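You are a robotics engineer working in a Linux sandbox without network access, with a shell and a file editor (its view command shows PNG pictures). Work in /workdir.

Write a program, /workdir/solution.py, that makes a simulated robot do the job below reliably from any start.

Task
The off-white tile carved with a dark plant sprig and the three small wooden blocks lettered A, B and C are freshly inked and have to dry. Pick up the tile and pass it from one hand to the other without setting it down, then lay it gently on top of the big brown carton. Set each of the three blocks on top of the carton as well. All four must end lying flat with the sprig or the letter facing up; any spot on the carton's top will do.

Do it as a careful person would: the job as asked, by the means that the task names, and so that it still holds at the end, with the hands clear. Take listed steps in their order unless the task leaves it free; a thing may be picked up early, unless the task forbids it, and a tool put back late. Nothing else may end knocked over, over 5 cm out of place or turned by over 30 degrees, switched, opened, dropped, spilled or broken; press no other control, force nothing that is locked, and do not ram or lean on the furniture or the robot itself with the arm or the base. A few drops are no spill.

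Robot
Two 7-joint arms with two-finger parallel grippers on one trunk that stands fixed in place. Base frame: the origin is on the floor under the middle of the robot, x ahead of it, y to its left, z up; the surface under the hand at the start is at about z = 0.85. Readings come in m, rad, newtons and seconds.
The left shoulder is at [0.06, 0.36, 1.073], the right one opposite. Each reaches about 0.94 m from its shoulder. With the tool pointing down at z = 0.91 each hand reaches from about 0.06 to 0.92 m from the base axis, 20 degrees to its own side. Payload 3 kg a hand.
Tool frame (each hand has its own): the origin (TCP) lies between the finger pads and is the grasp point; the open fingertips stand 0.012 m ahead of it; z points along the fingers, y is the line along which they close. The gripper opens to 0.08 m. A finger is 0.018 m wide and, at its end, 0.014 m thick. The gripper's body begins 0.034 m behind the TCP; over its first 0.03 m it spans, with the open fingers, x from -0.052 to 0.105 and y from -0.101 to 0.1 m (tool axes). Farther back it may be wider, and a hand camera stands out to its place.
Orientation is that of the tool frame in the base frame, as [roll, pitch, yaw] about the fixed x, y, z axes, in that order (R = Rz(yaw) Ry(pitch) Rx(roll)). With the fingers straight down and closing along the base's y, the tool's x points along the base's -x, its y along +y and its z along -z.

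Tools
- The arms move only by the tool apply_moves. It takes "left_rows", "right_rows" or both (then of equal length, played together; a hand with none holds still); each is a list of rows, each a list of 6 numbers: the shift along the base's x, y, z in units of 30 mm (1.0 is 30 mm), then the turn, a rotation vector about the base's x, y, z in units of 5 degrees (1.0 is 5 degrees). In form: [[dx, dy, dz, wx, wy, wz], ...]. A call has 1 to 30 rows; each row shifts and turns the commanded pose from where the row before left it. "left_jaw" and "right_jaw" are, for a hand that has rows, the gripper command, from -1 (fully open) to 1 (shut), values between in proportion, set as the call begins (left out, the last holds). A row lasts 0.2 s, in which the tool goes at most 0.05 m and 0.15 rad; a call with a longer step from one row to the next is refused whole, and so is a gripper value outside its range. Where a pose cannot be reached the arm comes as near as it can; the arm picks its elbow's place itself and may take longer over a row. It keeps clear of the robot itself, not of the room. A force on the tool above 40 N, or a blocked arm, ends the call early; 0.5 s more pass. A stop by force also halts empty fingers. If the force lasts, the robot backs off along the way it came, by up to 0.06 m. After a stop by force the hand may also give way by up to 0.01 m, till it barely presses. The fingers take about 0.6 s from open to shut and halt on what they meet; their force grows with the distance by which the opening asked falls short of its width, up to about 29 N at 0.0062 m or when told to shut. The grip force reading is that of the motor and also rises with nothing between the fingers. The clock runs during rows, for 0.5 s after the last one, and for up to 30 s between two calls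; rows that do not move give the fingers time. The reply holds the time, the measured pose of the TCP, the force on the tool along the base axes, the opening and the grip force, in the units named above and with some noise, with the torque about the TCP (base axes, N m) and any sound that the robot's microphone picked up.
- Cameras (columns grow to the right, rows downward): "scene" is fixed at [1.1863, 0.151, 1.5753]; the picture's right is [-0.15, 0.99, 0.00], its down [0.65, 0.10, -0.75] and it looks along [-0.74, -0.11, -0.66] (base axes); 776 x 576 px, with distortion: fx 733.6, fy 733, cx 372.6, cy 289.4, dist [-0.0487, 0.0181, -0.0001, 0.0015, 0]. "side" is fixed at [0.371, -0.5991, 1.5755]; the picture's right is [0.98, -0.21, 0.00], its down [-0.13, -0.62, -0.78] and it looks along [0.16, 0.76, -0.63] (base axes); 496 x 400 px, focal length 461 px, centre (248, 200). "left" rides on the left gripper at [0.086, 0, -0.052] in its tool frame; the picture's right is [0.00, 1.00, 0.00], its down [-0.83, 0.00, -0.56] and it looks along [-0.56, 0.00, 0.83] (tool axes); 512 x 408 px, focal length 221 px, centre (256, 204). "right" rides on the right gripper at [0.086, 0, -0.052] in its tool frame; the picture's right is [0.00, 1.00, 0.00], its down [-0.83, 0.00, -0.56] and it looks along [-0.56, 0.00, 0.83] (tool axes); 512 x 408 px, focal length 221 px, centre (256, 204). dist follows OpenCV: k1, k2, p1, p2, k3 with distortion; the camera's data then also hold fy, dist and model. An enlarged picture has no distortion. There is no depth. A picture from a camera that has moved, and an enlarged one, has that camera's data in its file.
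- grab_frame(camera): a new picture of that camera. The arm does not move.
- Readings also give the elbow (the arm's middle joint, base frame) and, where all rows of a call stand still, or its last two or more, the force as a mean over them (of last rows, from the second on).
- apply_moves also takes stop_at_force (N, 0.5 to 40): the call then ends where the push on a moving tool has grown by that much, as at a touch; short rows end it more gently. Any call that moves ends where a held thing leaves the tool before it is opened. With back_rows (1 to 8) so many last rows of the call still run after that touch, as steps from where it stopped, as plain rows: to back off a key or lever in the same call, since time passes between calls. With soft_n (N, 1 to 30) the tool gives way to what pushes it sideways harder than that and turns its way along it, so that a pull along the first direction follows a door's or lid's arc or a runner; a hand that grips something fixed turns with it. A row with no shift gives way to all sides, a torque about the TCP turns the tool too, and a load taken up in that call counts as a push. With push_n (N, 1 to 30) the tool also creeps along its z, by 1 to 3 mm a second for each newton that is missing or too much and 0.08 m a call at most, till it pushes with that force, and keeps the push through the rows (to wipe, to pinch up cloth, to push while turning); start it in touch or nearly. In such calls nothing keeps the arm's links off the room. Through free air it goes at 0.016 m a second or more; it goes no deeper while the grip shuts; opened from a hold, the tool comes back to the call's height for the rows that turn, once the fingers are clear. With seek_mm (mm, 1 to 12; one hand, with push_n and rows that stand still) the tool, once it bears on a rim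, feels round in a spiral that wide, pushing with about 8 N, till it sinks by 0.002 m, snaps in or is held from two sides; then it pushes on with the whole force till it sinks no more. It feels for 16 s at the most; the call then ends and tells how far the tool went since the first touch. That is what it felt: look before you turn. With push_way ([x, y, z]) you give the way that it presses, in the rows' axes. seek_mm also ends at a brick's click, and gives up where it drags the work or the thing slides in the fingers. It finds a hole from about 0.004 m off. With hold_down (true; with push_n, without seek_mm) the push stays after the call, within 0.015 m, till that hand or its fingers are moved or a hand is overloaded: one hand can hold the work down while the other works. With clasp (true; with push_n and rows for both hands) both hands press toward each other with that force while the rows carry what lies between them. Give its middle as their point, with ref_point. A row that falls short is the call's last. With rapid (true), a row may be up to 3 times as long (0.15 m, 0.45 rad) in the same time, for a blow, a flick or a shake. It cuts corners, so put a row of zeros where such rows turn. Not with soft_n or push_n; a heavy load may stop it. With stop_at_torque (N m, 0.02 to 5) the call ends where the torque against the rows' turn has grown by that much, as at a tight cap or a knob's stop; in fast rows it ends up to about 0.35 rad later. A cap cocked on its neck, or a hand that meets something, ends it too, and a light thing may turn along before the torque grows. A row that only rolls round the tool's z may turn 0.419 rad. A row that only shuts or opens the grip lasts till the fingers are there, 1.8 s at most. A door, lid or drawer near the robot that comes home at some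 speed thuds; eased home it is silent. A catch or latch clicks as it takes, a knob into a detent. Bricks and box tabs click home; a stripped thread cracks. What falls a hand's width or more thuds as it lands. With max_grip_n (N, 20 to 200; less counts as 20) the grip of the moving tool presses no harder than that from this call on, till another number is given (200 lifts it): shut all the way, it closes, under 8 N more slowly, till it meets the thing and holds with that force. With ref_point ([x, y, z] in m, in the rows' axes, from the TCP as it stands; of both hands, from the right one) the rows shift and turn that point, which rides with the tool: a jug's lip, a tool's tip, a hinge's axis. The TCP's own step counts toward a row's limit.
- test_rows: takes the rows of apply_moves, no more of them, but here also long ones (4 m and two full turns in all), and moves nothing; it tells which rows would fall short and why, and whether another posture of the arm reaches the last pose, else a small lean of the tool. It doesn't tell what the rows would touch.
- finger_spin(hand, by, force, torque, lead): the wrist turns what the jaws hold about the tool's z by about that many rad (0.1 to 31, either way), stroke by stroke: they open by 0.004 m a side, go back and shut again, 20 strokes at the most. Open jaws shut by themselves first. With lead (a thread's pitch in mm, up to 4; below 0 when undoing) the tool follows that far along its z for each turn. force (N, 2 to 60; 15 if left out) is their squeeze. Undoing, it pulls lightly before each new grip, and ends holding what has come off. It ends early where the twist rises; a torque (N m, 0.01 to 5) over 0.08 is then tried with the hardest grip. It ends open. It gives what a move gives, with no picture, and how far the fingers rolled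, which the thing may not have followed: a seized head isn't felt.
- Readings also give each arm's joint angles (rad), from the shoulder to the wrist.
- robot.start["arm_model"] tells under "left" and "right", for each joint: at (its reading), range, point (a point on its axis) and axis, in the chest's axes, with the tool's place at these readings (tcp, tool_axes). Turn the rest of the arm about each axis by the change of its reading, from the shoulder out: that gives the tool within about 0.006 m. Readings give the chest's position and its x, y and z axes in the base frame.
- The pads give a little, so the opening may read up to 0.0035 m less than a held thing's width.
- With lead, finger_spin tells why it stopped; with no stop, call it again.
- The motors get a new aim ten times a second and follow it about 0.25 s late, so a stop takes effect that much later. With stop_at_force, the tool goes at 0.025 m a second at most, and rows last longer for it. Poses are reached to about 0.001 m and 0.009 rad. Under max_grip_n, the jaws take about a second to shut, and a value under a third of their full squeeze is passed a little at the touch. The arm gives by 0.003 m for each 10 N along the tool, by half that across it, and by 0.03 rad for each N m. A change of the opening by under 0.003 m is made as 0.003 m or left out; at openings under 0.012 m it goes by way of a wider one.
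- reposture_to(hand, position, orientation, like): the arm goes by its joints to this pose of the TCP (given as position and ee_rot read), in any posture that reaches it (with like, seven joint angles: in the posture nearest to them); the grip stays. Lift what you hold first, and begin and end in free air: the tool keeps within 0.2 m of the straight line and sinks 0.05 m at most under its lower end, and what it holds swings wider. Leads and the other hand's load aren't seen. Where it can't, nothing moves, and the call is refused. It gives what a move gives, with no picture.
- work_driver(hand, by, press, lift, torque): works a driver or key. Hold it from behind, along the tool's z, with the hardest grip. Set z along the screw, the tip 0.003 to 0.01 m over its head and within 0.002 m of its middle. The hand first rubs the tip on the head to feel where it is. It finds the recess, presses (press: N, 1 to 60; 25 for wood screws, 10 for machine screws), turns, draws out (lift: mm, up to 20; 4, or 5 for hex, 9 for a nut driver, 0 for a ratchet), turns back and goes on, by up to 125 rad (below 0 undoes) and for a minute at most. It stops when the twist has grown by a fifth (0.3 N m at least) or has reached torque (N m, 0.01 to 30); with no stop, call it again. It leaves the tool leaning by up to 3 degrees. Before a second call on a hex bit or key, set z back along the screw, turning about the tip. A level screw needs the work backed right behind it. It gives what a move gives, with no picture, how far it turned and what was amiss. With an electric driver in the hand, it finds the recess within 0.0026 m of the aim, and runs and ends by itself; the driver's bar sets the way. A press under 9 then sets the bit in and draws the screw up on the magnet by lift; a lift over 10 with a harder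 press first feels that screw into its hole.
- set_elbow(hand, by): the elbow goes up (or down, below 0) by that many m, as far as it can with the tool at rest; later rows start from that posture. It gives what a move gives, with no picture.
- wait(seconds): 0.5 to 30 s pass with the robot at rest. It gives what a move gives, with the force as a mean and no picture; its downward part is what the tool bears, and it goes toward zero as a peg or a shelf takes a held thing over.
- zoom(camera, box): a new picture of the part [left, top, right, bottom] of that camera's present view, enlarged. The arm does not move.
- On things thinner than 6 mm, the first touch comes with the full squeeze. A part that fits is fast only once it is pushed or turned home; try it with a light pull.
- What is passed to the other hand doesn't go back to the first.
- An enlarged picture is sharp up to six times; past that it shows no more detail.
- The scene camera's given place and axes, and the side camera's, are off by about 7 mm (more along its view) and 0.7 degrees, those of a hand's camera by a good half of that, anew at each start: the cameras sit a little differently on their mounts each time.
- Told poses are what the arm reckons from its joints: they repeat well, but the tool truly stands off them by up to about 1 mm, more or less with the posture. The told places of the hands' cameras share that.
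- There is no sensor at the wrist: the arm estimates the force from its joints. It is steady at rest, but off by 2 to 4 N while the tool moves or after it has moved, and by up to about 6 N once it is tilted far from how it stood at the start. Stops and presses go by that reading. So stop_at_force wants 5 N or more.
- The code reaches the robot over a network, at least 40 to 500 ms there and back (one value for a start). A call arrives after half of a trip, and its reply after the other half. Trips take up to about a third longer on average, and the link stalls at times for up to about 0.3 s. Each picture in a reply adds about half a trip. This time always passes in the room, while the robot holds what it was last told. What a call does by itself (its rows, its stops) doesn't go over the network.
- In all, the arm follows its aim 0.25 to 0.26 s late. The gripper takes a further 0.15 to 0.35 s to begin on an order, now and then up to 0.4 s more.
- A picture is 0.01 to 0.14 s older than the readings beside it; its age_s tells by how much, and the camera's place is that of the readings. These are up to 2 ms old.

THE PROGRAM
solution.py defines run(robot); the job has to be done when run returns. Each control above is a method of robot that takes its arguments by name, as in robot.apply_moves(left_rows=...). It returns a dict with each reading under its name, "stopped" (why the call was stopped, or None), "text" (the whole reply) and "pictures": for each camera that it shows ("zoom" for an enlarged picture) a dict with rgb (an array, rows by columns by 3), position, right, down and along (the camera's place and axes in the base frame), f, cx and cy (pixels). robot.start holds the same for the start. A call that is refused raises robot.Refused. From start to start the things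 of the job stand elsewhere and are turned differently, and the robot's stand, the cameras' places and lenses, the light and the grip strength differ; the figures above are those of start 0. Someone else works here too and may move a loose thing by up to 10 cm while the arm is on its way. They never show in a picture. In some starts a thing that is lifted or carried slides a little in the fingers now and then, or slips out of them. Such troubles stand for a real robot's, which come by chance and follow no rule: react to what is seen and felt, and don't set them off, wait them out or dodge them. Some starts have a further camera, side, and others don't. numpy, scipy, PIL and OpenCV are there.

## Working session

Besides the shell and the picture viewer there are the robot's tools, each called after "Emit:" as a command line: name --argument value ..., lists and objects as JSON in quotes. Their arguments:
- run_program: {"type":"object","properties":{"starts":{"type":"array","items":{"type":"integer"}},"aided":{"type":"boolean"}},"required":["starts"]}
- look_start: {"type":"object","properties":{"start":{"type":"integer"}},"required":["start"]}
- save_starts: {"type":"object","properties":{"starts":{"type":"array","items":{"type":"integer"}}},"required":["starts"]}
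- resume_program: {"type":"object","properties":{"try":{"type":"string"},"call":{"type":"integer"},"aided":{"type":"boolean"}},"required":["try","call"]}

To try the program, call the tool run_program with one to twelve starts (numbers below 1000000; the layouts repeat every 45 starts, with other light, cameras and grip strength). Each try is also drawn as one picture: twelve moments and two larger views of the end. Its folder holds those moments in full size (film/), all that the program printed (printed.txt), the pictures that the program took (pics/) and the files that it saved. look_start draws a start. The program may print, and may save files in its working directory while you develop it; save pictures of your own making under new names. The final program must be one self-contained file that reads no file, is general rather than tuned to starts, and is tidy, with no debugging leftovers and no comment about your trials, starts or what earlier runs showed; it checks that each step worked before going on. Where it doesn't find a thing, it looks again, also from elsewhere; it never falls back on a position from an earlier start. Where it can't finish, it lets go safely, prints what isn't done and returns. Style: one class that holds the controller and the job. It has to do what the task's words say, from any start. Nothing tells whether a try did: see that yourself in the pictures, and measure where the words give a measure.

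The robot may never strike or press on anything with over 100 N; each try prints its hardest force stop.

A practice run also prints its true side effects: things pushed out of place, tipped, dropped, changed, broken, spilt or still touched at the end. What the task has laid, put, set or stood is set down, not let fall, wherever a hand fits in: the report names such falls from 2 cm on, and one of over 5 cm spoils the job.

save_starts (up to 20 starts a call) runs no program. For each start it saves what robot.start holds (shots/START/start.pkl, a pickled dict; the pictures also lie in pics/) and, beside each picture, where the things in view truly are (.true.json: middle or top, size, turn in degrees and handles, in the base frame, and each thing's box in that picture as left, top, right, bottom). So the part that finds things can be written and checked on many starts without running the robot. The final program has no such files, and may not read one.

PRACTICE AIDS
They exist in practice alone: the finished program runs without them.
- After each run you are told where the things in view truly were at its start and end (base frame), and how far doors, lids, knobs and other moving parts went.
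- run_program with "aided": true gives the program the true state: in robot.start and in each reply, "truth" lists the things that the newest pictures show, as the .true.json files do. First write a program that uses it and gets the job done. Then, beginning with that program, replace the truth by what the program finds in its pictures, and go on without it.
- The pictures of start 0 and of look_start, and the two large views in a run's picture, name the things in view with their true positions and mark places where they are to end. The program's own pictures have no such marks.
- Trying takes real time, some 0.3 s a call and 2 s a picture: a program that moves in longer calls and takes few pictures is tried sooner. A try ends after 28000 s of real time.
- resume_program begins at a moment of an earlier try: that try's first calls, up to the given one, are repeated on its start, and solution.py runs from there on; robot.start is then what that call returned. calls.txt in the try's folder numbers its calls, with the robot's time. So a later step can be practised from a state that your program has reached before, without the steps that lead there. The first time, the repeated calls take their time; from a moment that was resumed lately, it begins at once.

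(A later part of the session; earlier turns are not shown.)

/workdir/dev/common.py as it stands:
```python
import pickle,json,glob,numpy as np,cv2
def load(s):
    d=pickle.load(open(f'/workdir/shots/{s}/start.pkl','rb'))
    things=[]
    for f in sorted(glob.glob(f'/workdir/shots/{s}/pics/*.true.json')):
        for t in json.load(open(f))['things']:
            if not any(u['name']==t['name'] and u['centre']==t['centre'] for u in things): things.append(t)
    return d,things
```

View /workdir/dev/m0.png

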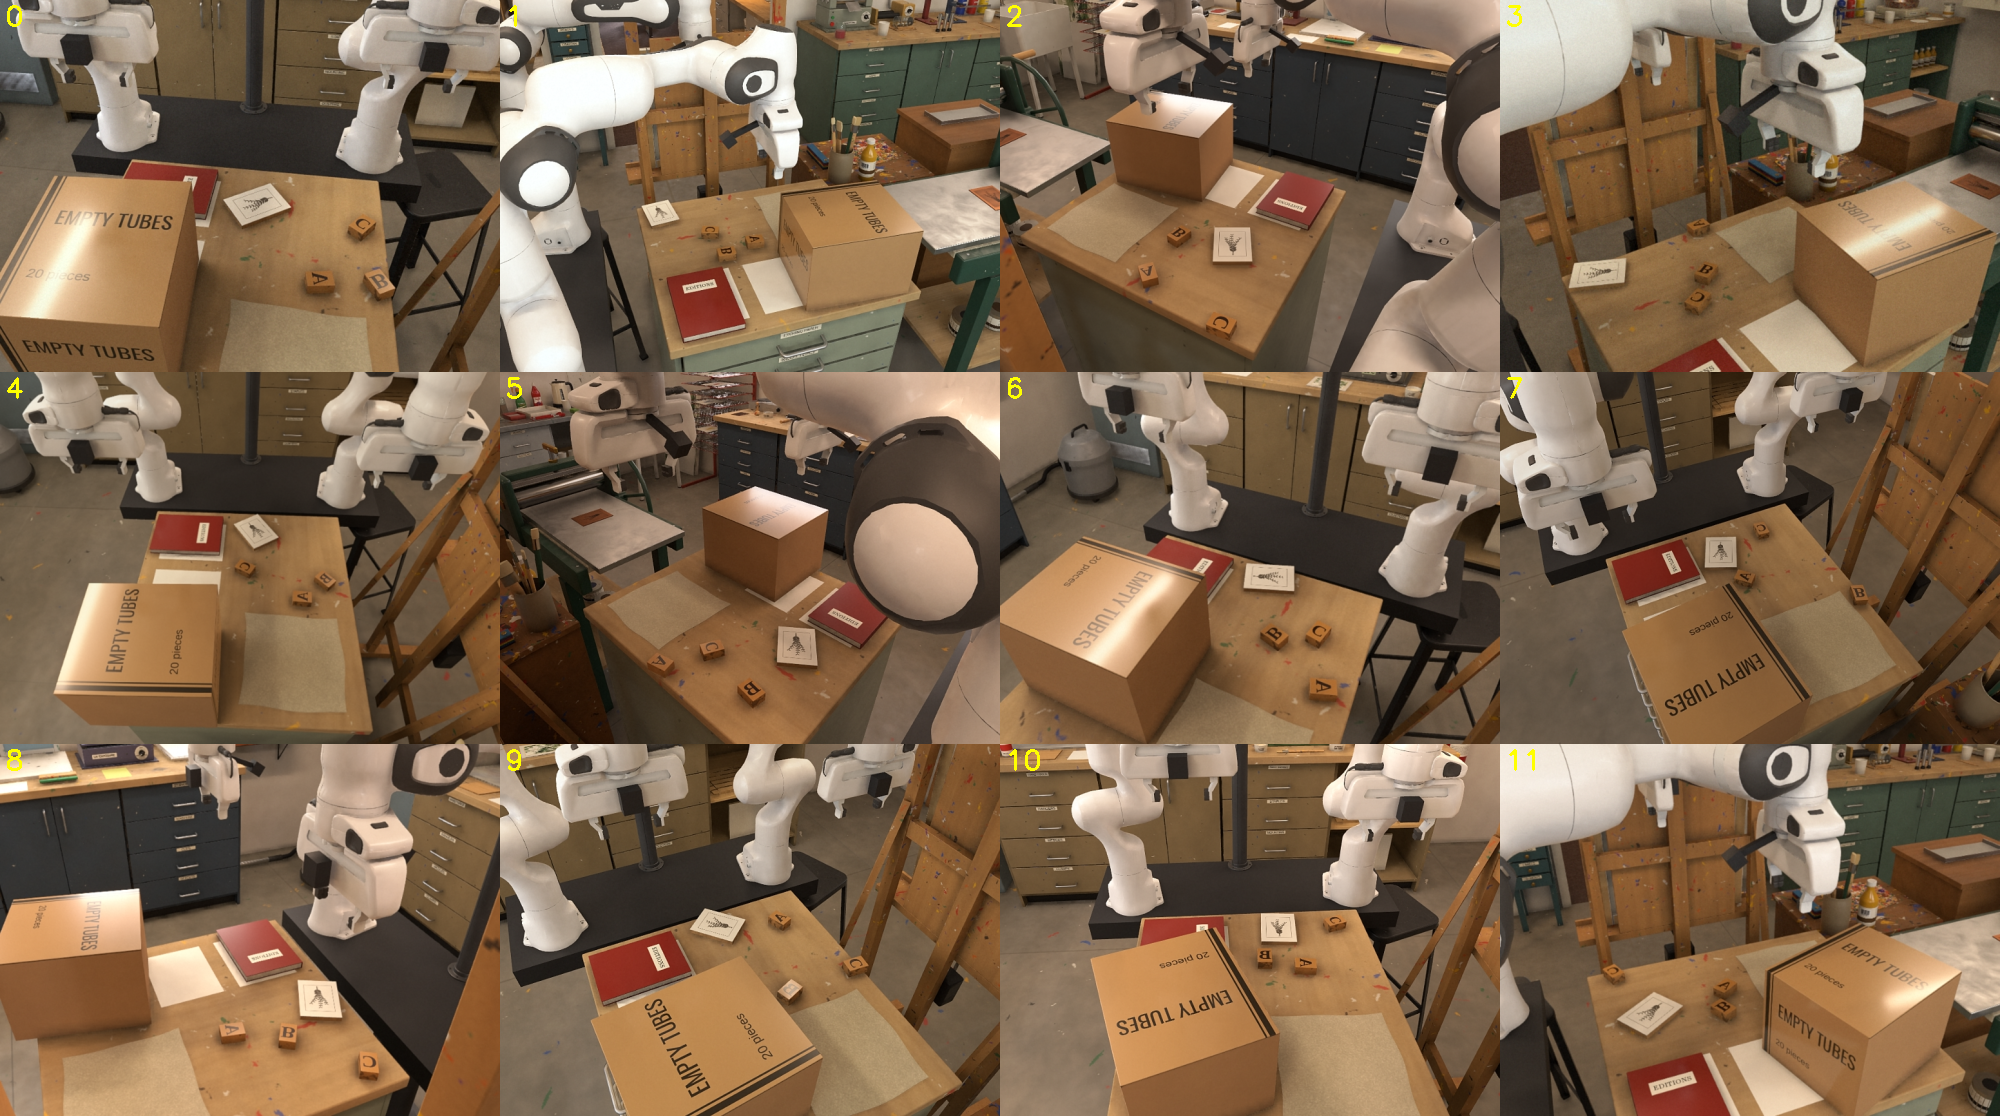

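View /workdir/dev/m1.png

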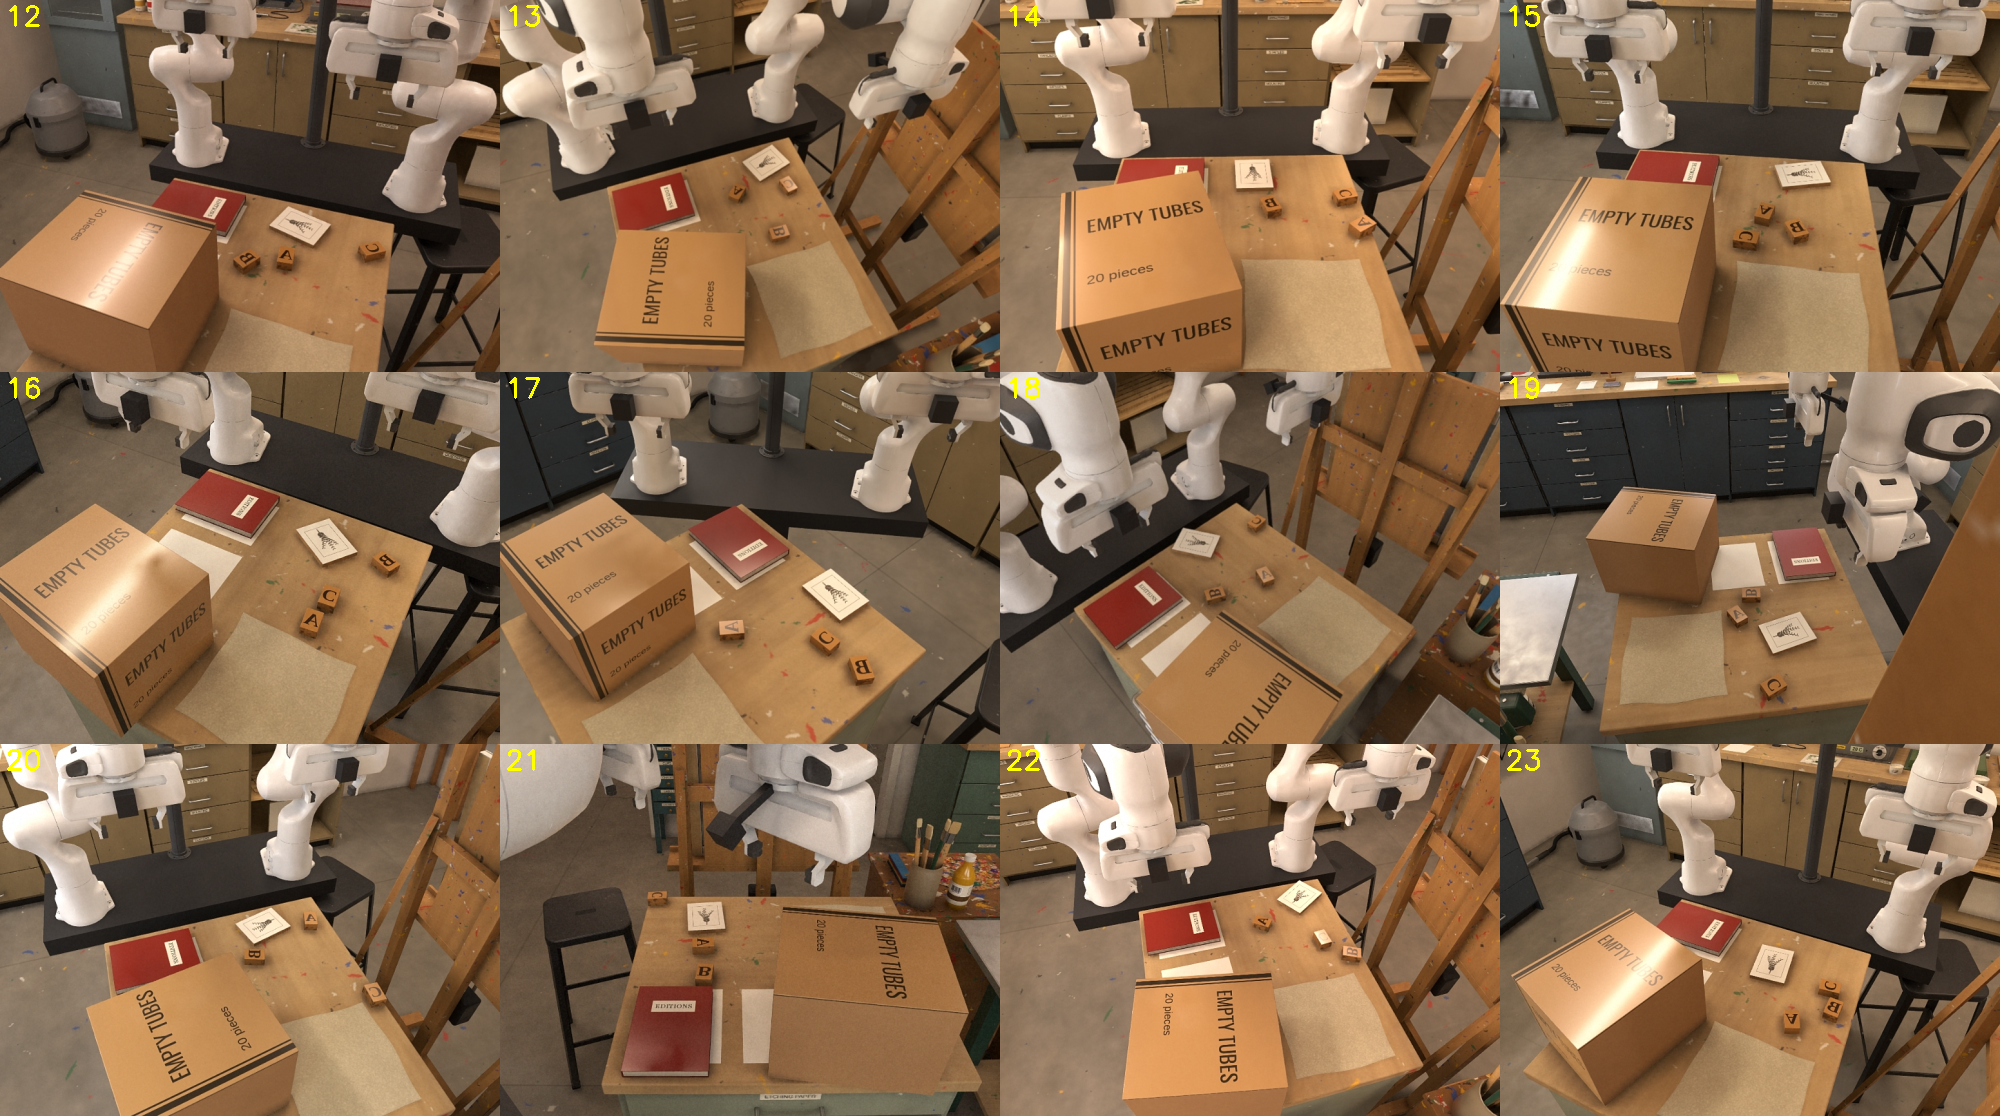

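View /workdir/dev/m2.png

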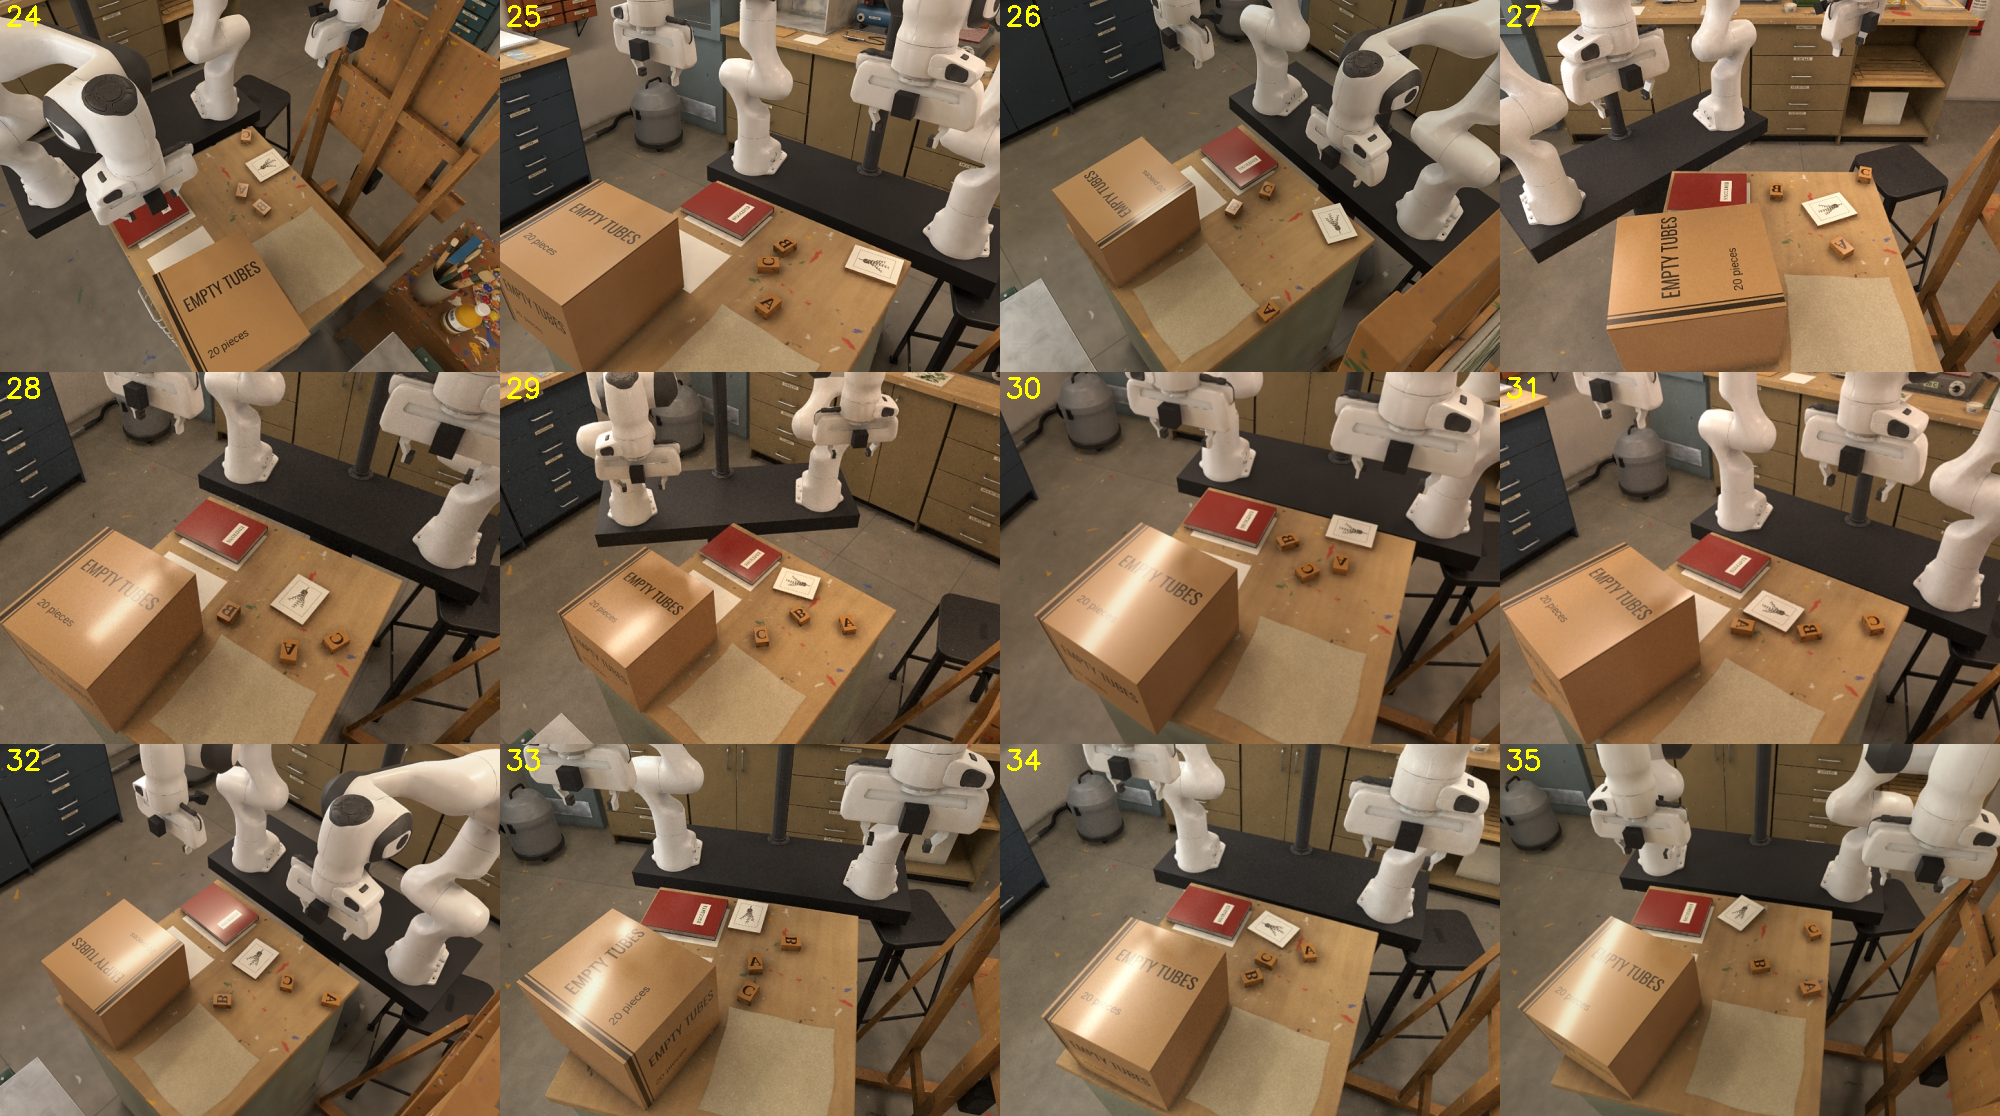

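```bash
cd /workdir/dev; cat >> common.py <<'E'
def project(p,P):
    P=np.asarray(P,float); d=P-p['position']
    x=d@p['right']; y=d@p['down']; z=d@p['along']
    z=np.maximum(z,1e-6); x=x/z; y=y/z
    if 'dist' in p and p['dist'] is not None:
        k1,k2,p1,p2,k3=p['dist']; r=x*x+y*y; g=1+k1*r+k2*r*r+k3*r**3
        x,y=x*g+2*p1*x*y+p2*(r+2*x*x), y*g+p1*(r+2*y*y)+2*p2*x*y
    return np.stack([p['cx']+p['f']*x,p['cy']+p.get('fy',p['f'])*y],-1)
def ortho(p,z,x0,x1,y0,y1,res):
    X,Y=np.meshgrid(np.arange(x1,x0,-res),np.arange(y1,y0,-res),indexing='ij')
    uv=project(p,np.stack([X,Y,np.full_like(X,z)],-1)).astype(np.float32)
    return cv2.remap(p['rgb'],uv[...,0],uv[...,1],cv2.INTER_LINEAR)
def grid(im,x0,x1,y0,y1,res,step=0.1):
    im=im.copy()
    for x in np.arange(np.ceil(x0/step)*step,x1,step):
        r=int(round((x1-x)/res)); im[r:r+1,::3]=(0,255,255); cv2.putText(im,f'{x:.1f}',(2,r-2),0,0.4,(255,255,0),1)
    for y in np.arange(np.ceil(y0/step)*step,y1,step):
        c=int(round((y1-y)/res)); im[::3,c:c+1]=(0,255,255); cv2.putText(im,f'{y:.1f}',(c+2,12),0,0.4,(255,255,0),1)
    return im
E
python3 -c "
from common import *
rows=[]
for s in [4,17]:
    d,T=load(s); B=(0.1,1.1,-0.45,0.65,0.002)
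    rows.append(np.hstack([grid(ortho(d['pictures'][c],0.85,*B),*B) for c in ['scene','left','right']]))
cv2.imwrite('o.png',np.vstack(rows)[...,::-1])
"
```

```text
(no output)
```

View /workdir/dev/o.png

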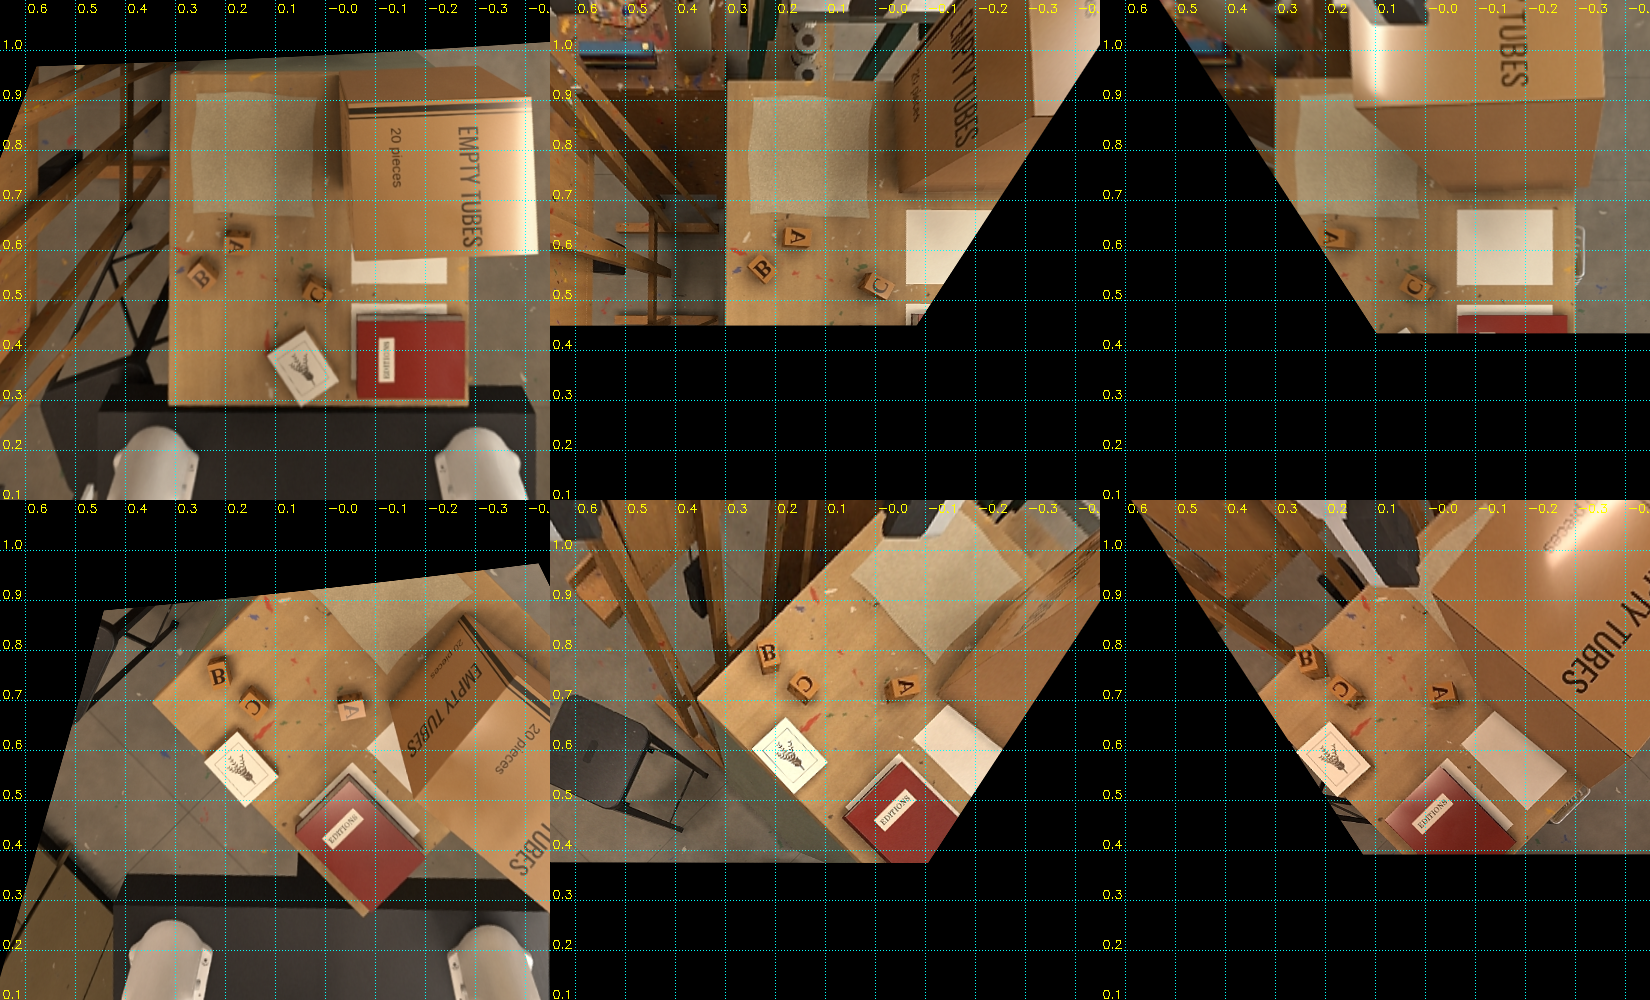

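```bash
cd /workdir/dev; python3 -c "
from common import *
rows=[]
B=(-0.3,0.6,-0.65,0.75,0.002)
ims=[grid(ortho(load(s)[0]['pictures']['scene'],0.74,*B),*B) for s in [4,29,27,13]]
cv2.imwrite('o.png',np.vstack([np.hstack(ims[:2]),np.hstack(ims[2:])])[...,::-1])
"
```

```text
(no output)
```

View /workdir/dev/o.png

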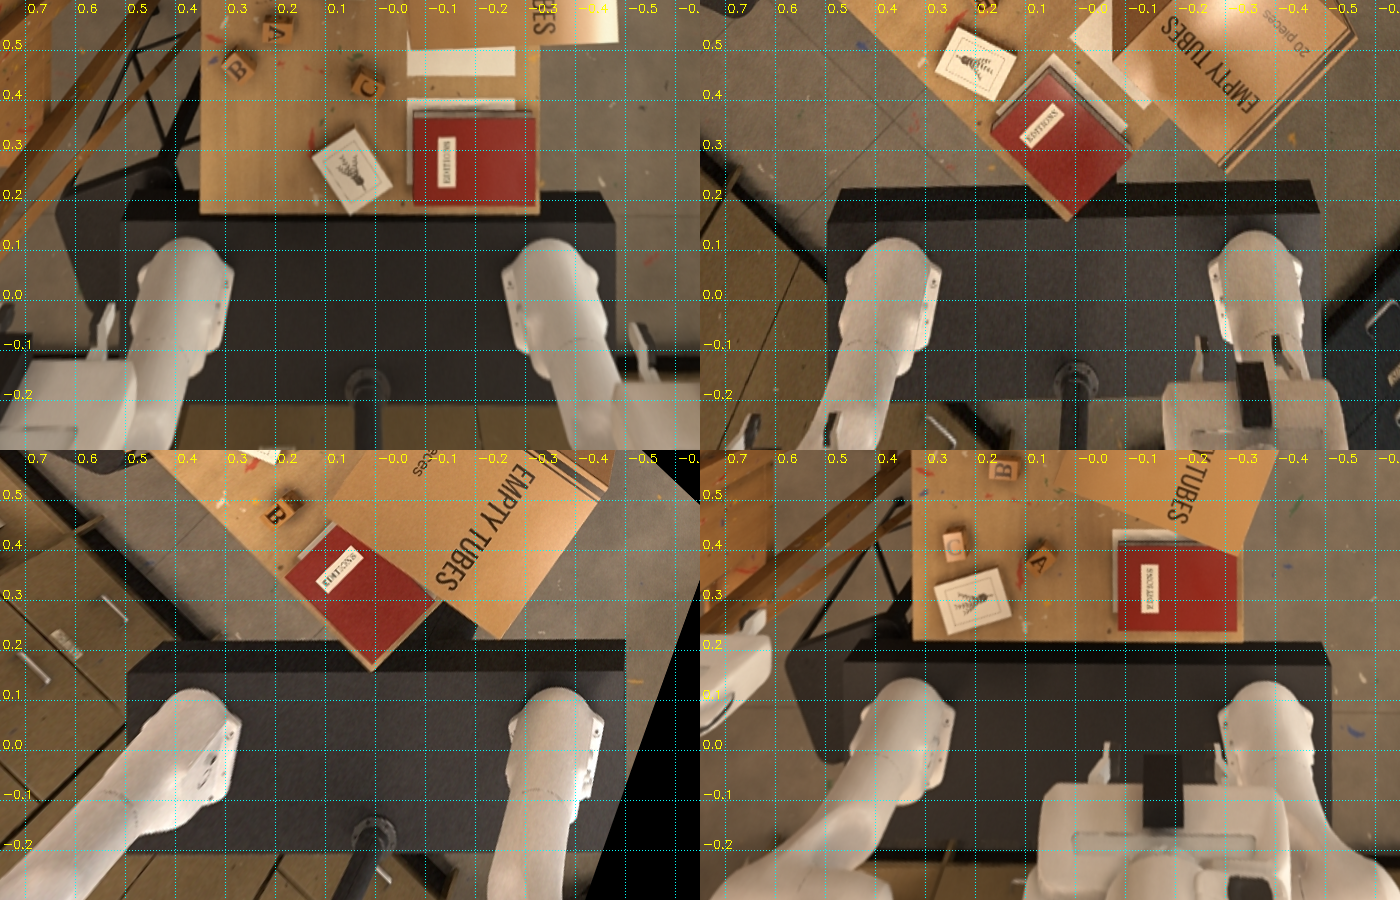

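```bash
cd /workdir/dev; cat > kin.py <<'E'
import numpy as np
from scipy.spatial.transform import Rotation as Rot
from common import *
def rod(a,t):
    K=np.array([[0,-a[2],a[1]],[a[2],0,-a[0]],[-a[1],a[0],0]]); return np.eye(3)+np.sin(t)*K+(1-np.cos(t))*K@K
class Arm:
    def __init__(s,m,chest):
        s.q0=np.array(m['at']); s.rng=np.array(m['range']); s.pt=np.array(m['point'])+chest; s.ax=np.array(m['axis']); s.ax/=np.linalg.norm(s.ax,axis=1)[:,None]
        s.tcp=np.array(m['tcp'])+chest; s.R=Rot.from_matrix(np.array(m['tool_axes']).T).as_matrix()
    def fk(s,q):
        R=np.eye(3); t=np.zeros(3); P=[];A=[]
        for i in range(7):
            P.append(R@s.pt[i]+t); A.append(R@s.ax[i])
            r=rod(s.ax[i],q[i]-s.q0[i]); t=t+R@(s.pt[i]-r@s.pt[i]); R=R@r
        return R@s.tcp+t,R@s.R,np.array(P),np.array(A)
    def ik(s,p,R,q,it=100):
        q=q.copy()
        for k in range(it):
            x,Rx,P,A=s.fk(q); e=np.r_[p-x,0.3*Rot.from_matrix(R@Rx.T).as_rotvec()]
            if np.linalg.norm(e)<2e-4: return q
            J=np.vstack([np.cross(A,x-P).T,0.3*A.T])
            dq=J.T@np.linalg.solve(J@J.T+1e-4*np.eye(6),e); dq*=min(1,0.4/np.abs(dq).max())
            q=np.clip(q+dq,s.rng[:,0],s.rng[:,1])
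        return None
def side(yaw,pitch,flip):
    z=np.array([np.cos(yaw)*np.cos(pitch),np.sin(yaw)*np.cos(pitch),-np.sin(pitch)]); x=flip*np.array([-np.sin(yaw),np.cos(yaw),0]); return np.stack([x,np.cross(z,x),z],1)
d,T=load(0); ch=np.array(d['chest position'])
arms={h:Arm(d['arm_model'][h],ch) for h in ['left','right']}
def sols(h,p,R,n=60,seed=0):
    a=arms[h]; rg=np.random.default_rng(seed); out=[]
    for i in range(n):
        q=a.ik(np.array(p),R,rg.uniform(a.rng[:,0],a.rng[:,1])*0.7+0.3*a.q0,60)
        if q is not None:
            m=np.minimum(q-a.rng[:,0],a.rng[:,1]-q).min(); P=a.fk(q)[2]
            out.append((m,q,P[3],P[4]))
    return sorted(out,key=lambda o:-o[0])
if __name__=='__main__':
    np.set_printoptions(precision=2,suppress=True,linewidth=200)
    for h in ['left','right']:
        for y in [0.0,0.12,0.25]:
            for flip in [1,-1]:
                S=[o for o in sols(h,[0.277,y,0.856],side(0,0,flip)) if o[2][2]>1.0]
                print(h,y,flip,len(S))
                for o in S[:3]: print('    ',round(o[0],2),o[1],'elb',o[2],'wr',o[3])
E
python3 kin.py
```

```text
left 0.0 1 26
     0.5 [ 1.78  0.5  -0.23  2.53 -1.55  1.47  1.45] elb [0.03 0.14 1.31] wr [0.07 0.01 0.94]
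     0.5 [ 1.5   0.49  0.04  2.53 -1.61  1.58  1.45] elb [0.07 0.14 1.31] wr [0.07 0.01 0.94]
     0.5 [ 1.42  0.49  0.11  2.53 -1.62  1.62  1.45] elb [0.08 0.14 1.31] wr [0.07 0.01 0.94]
left 0.0 -1 29
     0.5 [ 1.59  0.48 -0.05  2.53 -1.59  1.55 -1.69] elb [0.06 0.14 1.31] wr [0.07 0.01 0.94]
     0.5 [ 1.53  0.48  0.01  2.53 -1.6   1.57 -1.69] elb [0.07 0.14 1.31] wr [0.07 0.01 0.94]
     0.5 [ 1.5   0.48  0.04  2.53 -1.61  1.58 -1.69] elb [0.07 0.14 1.31] wr [0.07 0.01 0.94]
left 0.12 1 26
     0.21 [ 1.72  0.4  -0.16  2.83 -1.58  1.51  1.66] elb [0.04 0.16 1.33] wr [0.07 0.11 0.94]
     0.21 [ 1.93  0.42 -0.35  2.83 -1.55  1.43  1.66] elb [0.02 0.16 1.33] wr [0.07 0.11 0.94]
     0.21 [ 1.49  0.39  0.03  2.83 -1.62  1.59  1.65] elb [0.07 0.16 1.33] wr [0.07 0.11 0.94]
left 0.12 -1 31
     0.21 [ 1.95  0.43 -0.37  2.83 -1.54  1.42 -1.49] elb [0.01 0.16 1.33] wr [0.07 0.11 0.94]
     0.21 [ 1.57  0.39 -0.04  2.83 -1.6   1.56 -1.49] elb [0.06 0.16 1.33] wr [0.07 0.11 0.94]
     0.21 [ 1.52  0.39  0.01  2.83 -1.61  1.58 -1.49] elb [0.07 0.16 1.33] wr [0.07 0.11 0.94]
left 0.25 1 0
left 0.25 -1 2
     0.0 [ 2.78  1.49 -0.22  2.76  2.32 -0.53  2.08] elb [-0.23  0.23  1.02] wr [0.07 0.29 0.78]
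     0.0 [ 2.78  1.49 -0.22  2.76  2.32 -0.53  2.08] elb [-0.23  0.23  1.02] wr [0.07 0.29 0.78]
right 0.0 1 27
     0.5 [ 1.66  0.49 -0.11  2.53 -1.57  1.52 -1.69] elb [ 0.05 -0.14  1.31] wr [ 0.07 -0.01  0.94]
     0.5 [ 1.62  0.49 -0.08  2.53 -1.58  1.53 -1.69] elb [ 0.05 -0.14  1.31] wr [ 0.07 -0.01  0.94]
     0.5 [ 1.54  0.48  0.    2.53 -1.6   1.57 -1.69] elb [ 0.07 -0.14  1.31] wr [ 0.07 -0.01  0.94]
right 0.0 -1 30
     0.5 [ 1.72  0.49 -0.17  2.53 -1.56  1.49  1.45] elb [ 0.04 -0.14  1.31] wr [ 0.07 -0.01  0.94]
     0.5 [ 1.5   0.49  0.04  2.53 -1.61  1.58  1.45] elb [ 0.07 -0.14  1.31] wr [ 0.07 -0.01  0.94]
     0.5 [ 1.91  0.52 -0.35  2.53 -1.52  1.41  1.45] elb [ 0.01 -0.14  1.31] wr [ 0.07 -0.01  0.94]
right 0.12 1 26
     0.85 [ 1.54  0.64  0.01  2.19 -1.59  1.57 -1.89] elb [ 0.07 -0.11  1.28] wr [0.07 0.09 0.94]
     0.85 [ 1.72  0.64 -0.18  2.19 -1.53  1.47 -1.89] elb [ 0.04 -0.11  1.28] wr [0.07 0.09 0.94]
     0.85 [ 1.86  0.67 -0.32  2.19 -1.48  1.4  -1.89] elb [ 0.01 -0.11  1.27] wr [0.07 0.09 0.94]
right 0.12 -1 33
     0.84 [ 1.08  0.71  0.48  2.19 -1.78  1.82  1.23] elb [ 0.15 -0.11  1.27] wr [0.07 0.09 0.94]
     0.84 [ 1.    0.74  0.56  2.2  -1.82  1.88  1.22] elb [ 0.17 -0.11  1.26] wr [0.07 0.09 0.94]
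     0.84 [ 0.98  0.74  0.58  2.2  -1.83  1.89  1.22] elb [ 0.17 -0.11  1.26] wr [0.07 0.09 0.94]
right 0.25 1 24
     0.86 [ 1.56  0.86 -0.    1.73 -1.58  1.56 -2.12] elb [ 0.06 -0.07  1.22] wr [0.07 0.2  0.93]
     0.85 [ 1.7   0.87 -0.18  1.73 -1.49  1.46 -2.12] elb [ 0.04 -0.07  1.21] wr [0.07 0.2  0.93]
     0.84 [ 1.77  0.89 -0.26  1.73 -1.44  1.42 -2.13] elb [ 0.02 -0.07  1.21] wr [0.07 0.2  0.93]
right 0.25 -1 30
     0.86 [ 1.49  0.86  0.08  1.73 -1.63  1.6   1.02] elb [ 0.08 -0.07  1.22] wr [0.07 0.2  0.93]
     0.86 [ 1.66  0.87 -0.13  1.73 -1.51  1.49  1.02] elb [ 0.04 -0.07  1.21] wr [0.07 0.2  0.93]
     0.86 [ 1.68  0.87 -0.15  1.73 -1.5   1.48  1.02] elb [ 0.04 -0.07  1.21] wr [0.07 0.2  0.93]
```

```bash
cd /workdir; cat > solution.py <<'E'
import numpy as np, time, pickle, os
from scipy.spatial.transform import Rotation as Rot
def run(robot):
    print([a for a in dir(robot) if not a.startswith('_')], os.getcwd())
    S={'r':robot.start}
    def pose(h): return np.array(S['r'][h+'_position']), Rot.from_euler('xyz',S['r'][h+'_ee_rot']).as_matrix()
    def rows(h,p,R):
        p0,R0=pose(h); d=np.array(p)-p0; w=Rot.from_matrix(R@R0.T).as_rotvec()
        n=int(max(1,np.ceil(np.linalg.norm(d)/0.045),np.ceil(np.linalg.norm(w)/0.14)))
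        return [list(np.r_[d/n/0.03,w/n/np.radians(5)])]*n
    def show(r,t):
        print('---',round(time.time()-t,2),list(r.keys()),list(r.get('pictures',{}))); print(r['text'])
    def go(h,p,R,**k):
        t=time.time(); S['r']=robot.apply_moves(**{h+'_rows':rows(h,p,R)},**k); show(S['r'],t)
    def down(yaw,tilt=0): return (Rot.from_euler('z',yaw)*Rot.from_euler('y',tilt)).as_matrix()@np.diag([-1,1,-1])
    def side(yaw,pitch,flip):
        z=np.array([np.cos(yaw)*np.cos(pitch),np.sin(yaw)*np.cos(pitch),-np.sin(pitch)]); x=flip*np.array([-np.sin(yaw),np.cos(yaw),0]); return np.stack([x,np.cross(z,x),z],1)
    go('left',[0.40,0.15,1.15],down(0,0.3))
    go('left',[0.40,0.08,0.98],down(0,0.0))
    t=time.time(); r=robot.zoom(camera='left',box=[128,40,384,244]); show(r,t); print({k:(v.shape if k=='rgb' else v) for k,v in r['pictures']['zoom'].items()})
    t=time.time(); r=robot.zoom(camera='left',box=[0,0,512,408]); show(r,t); print({k:(v.shape if k=='rgb' else v) for k,v in r['pictures']['zoom'].items()})
    t=time.time(); r=robot.grab_frame(camera='scene'); show(r,t)
    go('left',[0.45,0.4,1.25],down(0,0.0))
    t=time.time(); r=robot.test_rows(right_rows=rows('right',[0.24,0.08,1.0],side(0,0,1))); show(r,t)
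    go('right',[0.24,0.08,1.05],side(0,0,-1))
    go('right',[0.24,0.08,0.856],side(0,0,-1))
    r=robot.grab_frame(camera='scene')
    go('right',[0.24,0.16,0.856],side(0,0,-1))
    go('right',[0.24,0.22,0.856],side(0,0,-1))
    go('right',[0.24,0.08,1.05],side(0,0,-1))
    t=time.time(); R=side(np.pi/2,0,-1); S['r']=robot.reposture_to(hand='right',position=[0.45,0.0,1.1],orientation=list(Rot.from_matrix(R).as_euler('xyz'))); show(S['r'],t)
    t=time.time(); S['r']=robot.wait(seconds=0.5); show(S['r'],t)
E
```

```text
(no output)
```

Emit:
run_program --starts '[0]'

```text
start 0: the program ran to its end; ended at 24 s after 15 calls; force stops 0; side effects: none; picture: runs/004_start0/film.png
truly, at the start (base frame, m): lino block middle [0.42, 0.078, 0.856], turned -144.0 degrees; stock carton middle [0.731, -0.126, 0.95], turned 94.0 degrees; type block middle [0.615, 0.217, 0.862], turned 10.0 degrees; type block middle [0.606, 0.325, 0.862], turned -59.0 degrees; type block middle [0.462, 0.301, 0.862], turned -128.0 degrees; etching paper middle [0.61, -0.11, 0.85], its own corners [[0.535, -0.205, 0.85], [0.685, -0.205, 0.85], [0.685, -0.015, 0.85], [0.535, -0.015, 0.85]], 100% lying open; edition book middle [0.4, -0.13, 0.859], turned 0.0 degrees; etching paper middle [0.42, -0.11, 0.85], its own corners [[0.345, -0.205, 0.85], [0.495, -0.205, 0.85], [0.495, -0.015, 0.85], [0.345, -0.015, 0.85]], 100% lying open
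truly, at the end (base frame, m): lino block middle [0.42, 0.078, 0.856], turned -144.0 degrees; stock carton middle [0.731, -0.126, 0.95], turned 94.0 degrees; type block middle [0.615, 0.217, 0.862], turned 10.0 degrees; type block middle [0.606, 0.325, 0.862], turned -59.0 degrees; type block middle [0.462, 0.301, 0.862], turned -128.0 degrees; etching paper middle [0.42, -0.11, 0.85], its own corners [[0.345, -0.205, 0.85], [0.495, -0.205, 0.85], [0.495, -0.015, 0.85], [0.345, -0.015, 0.85]], 100% lying open; edition book middle [0.4, -0.13, 0.859], turned 0.0 degrees; etching paper middle [0.61, -0.11, 0.85], its own corners [[0.535, -0.205, 0.85], [0.685, -0.205, 0.85], [0.685, -0.015, 0.85], [0.535, -0.015, 0.85]], 100% lying open; paper table etching paper drawer middle [0.62, 0.001, 0.753], slid to 0.0 (shut 0.0, open 0.381); painting middle [0.62, 0.73, 1.015], turned 180.0 degrees
truly, parts that move: paper table etching paper drawer slides from 0 (shut) to 381 (open) mm: 0 at the start, 0 to 0 on the way, 0 at the end; paper table blotters drawer slides from 0 (shut) to 381 (open) mm: 0 at the start, 0 to 0 on the way, 0 at the end
l's z of: [1.047, -4.538]
chest position: [-0.0002, -0.0002, 1.0731]
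chest axes: [[1.0, -0.0001, 0.0002], [0.0001, 1.0, 0.0002], [-0.0002, -0.0002, 1.0]]
--- 4.06 ['stopped', 'text', 'time', 'left_position', 'left_ee_rot', 'left_ft_force', 'left_wrist_torque', 'left_grip_width', 'left_gripper_force', 'left_joint angles', 'left_elbow', 'right_position', 'right_ee_rot', 'right_ft_force', 'right_wrist_torque', 'right_grip_width', 'right_gripper_force', 'right_joint angles', 'right_elbow', 'chest position', 'chest axes', 'pictures'] []
time: 22.6
left_position: [0.4503, 0.4005, 1.2496]
left_ee_rot: [-3.135, 0.0, 3.141]
left_ft_force: [1.0, -0.6, -1.2]
left_wrist_torque: [0.08, 0.33, -0.06]
left_grip_width: 0.0799
left_gripper_force: 0.0
left_joint angles: [-0.003, -0.511, -0.077, 2.119, -0.031, 1.534, -0.07]
left_elbow: [-0.023, 0.3659, 1.389]
right_position: [0.4502, -0.0002, 1.0999]
right_ee_rot: [-1.569, -0.004, 0.002]
right_ft_force: [0.3, 4.9, 1.7]
right_wrist_torque: [0.09, -0.52, 0.16]
right_grip_width: 0.0799
right_gripper_force: 0.1
right_joint angles: [2.091, -1.518, -1.47, 2.635, 0.22, -0.016, -3.252]
right_elbow: [0.2879, -0.5929, 1.0978]
chest position: [0.0, 0.0001, 1.0731]
chest axes: [[1.0, 0.0001, 0.0], [-0.0001, 1.0, -0.0001], [0.0, 0.0001, 1.0]]
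--- 1.06 ['stopped', 'text', 'time', 'left_position', 'left_ee_rot', 'left_ft_force', 'left_mean force', 'left_wrist_torque', 'left_grip_width', 'left_gripper_force', 'left_joint angles', 'left_elbow', 'right_position', 'right_ee_rot', 'right_ft_force', 'right_mean force', 'right_wrist_torque', 'right_grip_width', 'right_gripper_force', 'right_joint angles', 'right_elbow', 'chest position', 'chest axes', 'pictures'] []
time: 23.7
left_position: [0.4503, 0.4004, 1.2496]
left_ee_rot: [-3.135, 0.0, 3.141]
left_ft_force: [1.0, -0.8, -1.2]
left_mean force: [0.99, -0.76, -1.18]
left_wrist_torque: [0.09, 0.33, -0.06]
left_grip_width: 0.0799
left_gripper_force: 0.1
left_joint angles: [-0.003, -0.511, -0.077, 2.119, -0.031, 1.534, -0.07]
left_elbow: [-0.023, 0.3659, 1.389]
right_position: [0.4503, -0.0004, 1.1]
right_ee_rot: [-1.571, -0.004, 0.002]
right_ft_force: [0.5, 4.8, 1.7]
right_mean force: [0.39, 4.8, 1.76]
right_wrist_torque: [0.09, -0.52, 0.17]
right_grip_width: 0.0799
right_gripper_force: 0.1
right_joint angles: [2.091, -1.517, -1.468, 2.635, 0.22, -0.016, -3.25]
right_elbow: [0.2879, -0.593, 1.0988]
chest position: [0.0, 0.0, 1.0731]
chest axes: [[1.0, 0.0, 0.0], [0.0, 1.0, 0.0], [0.0, 0.0, 1.0]]
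```

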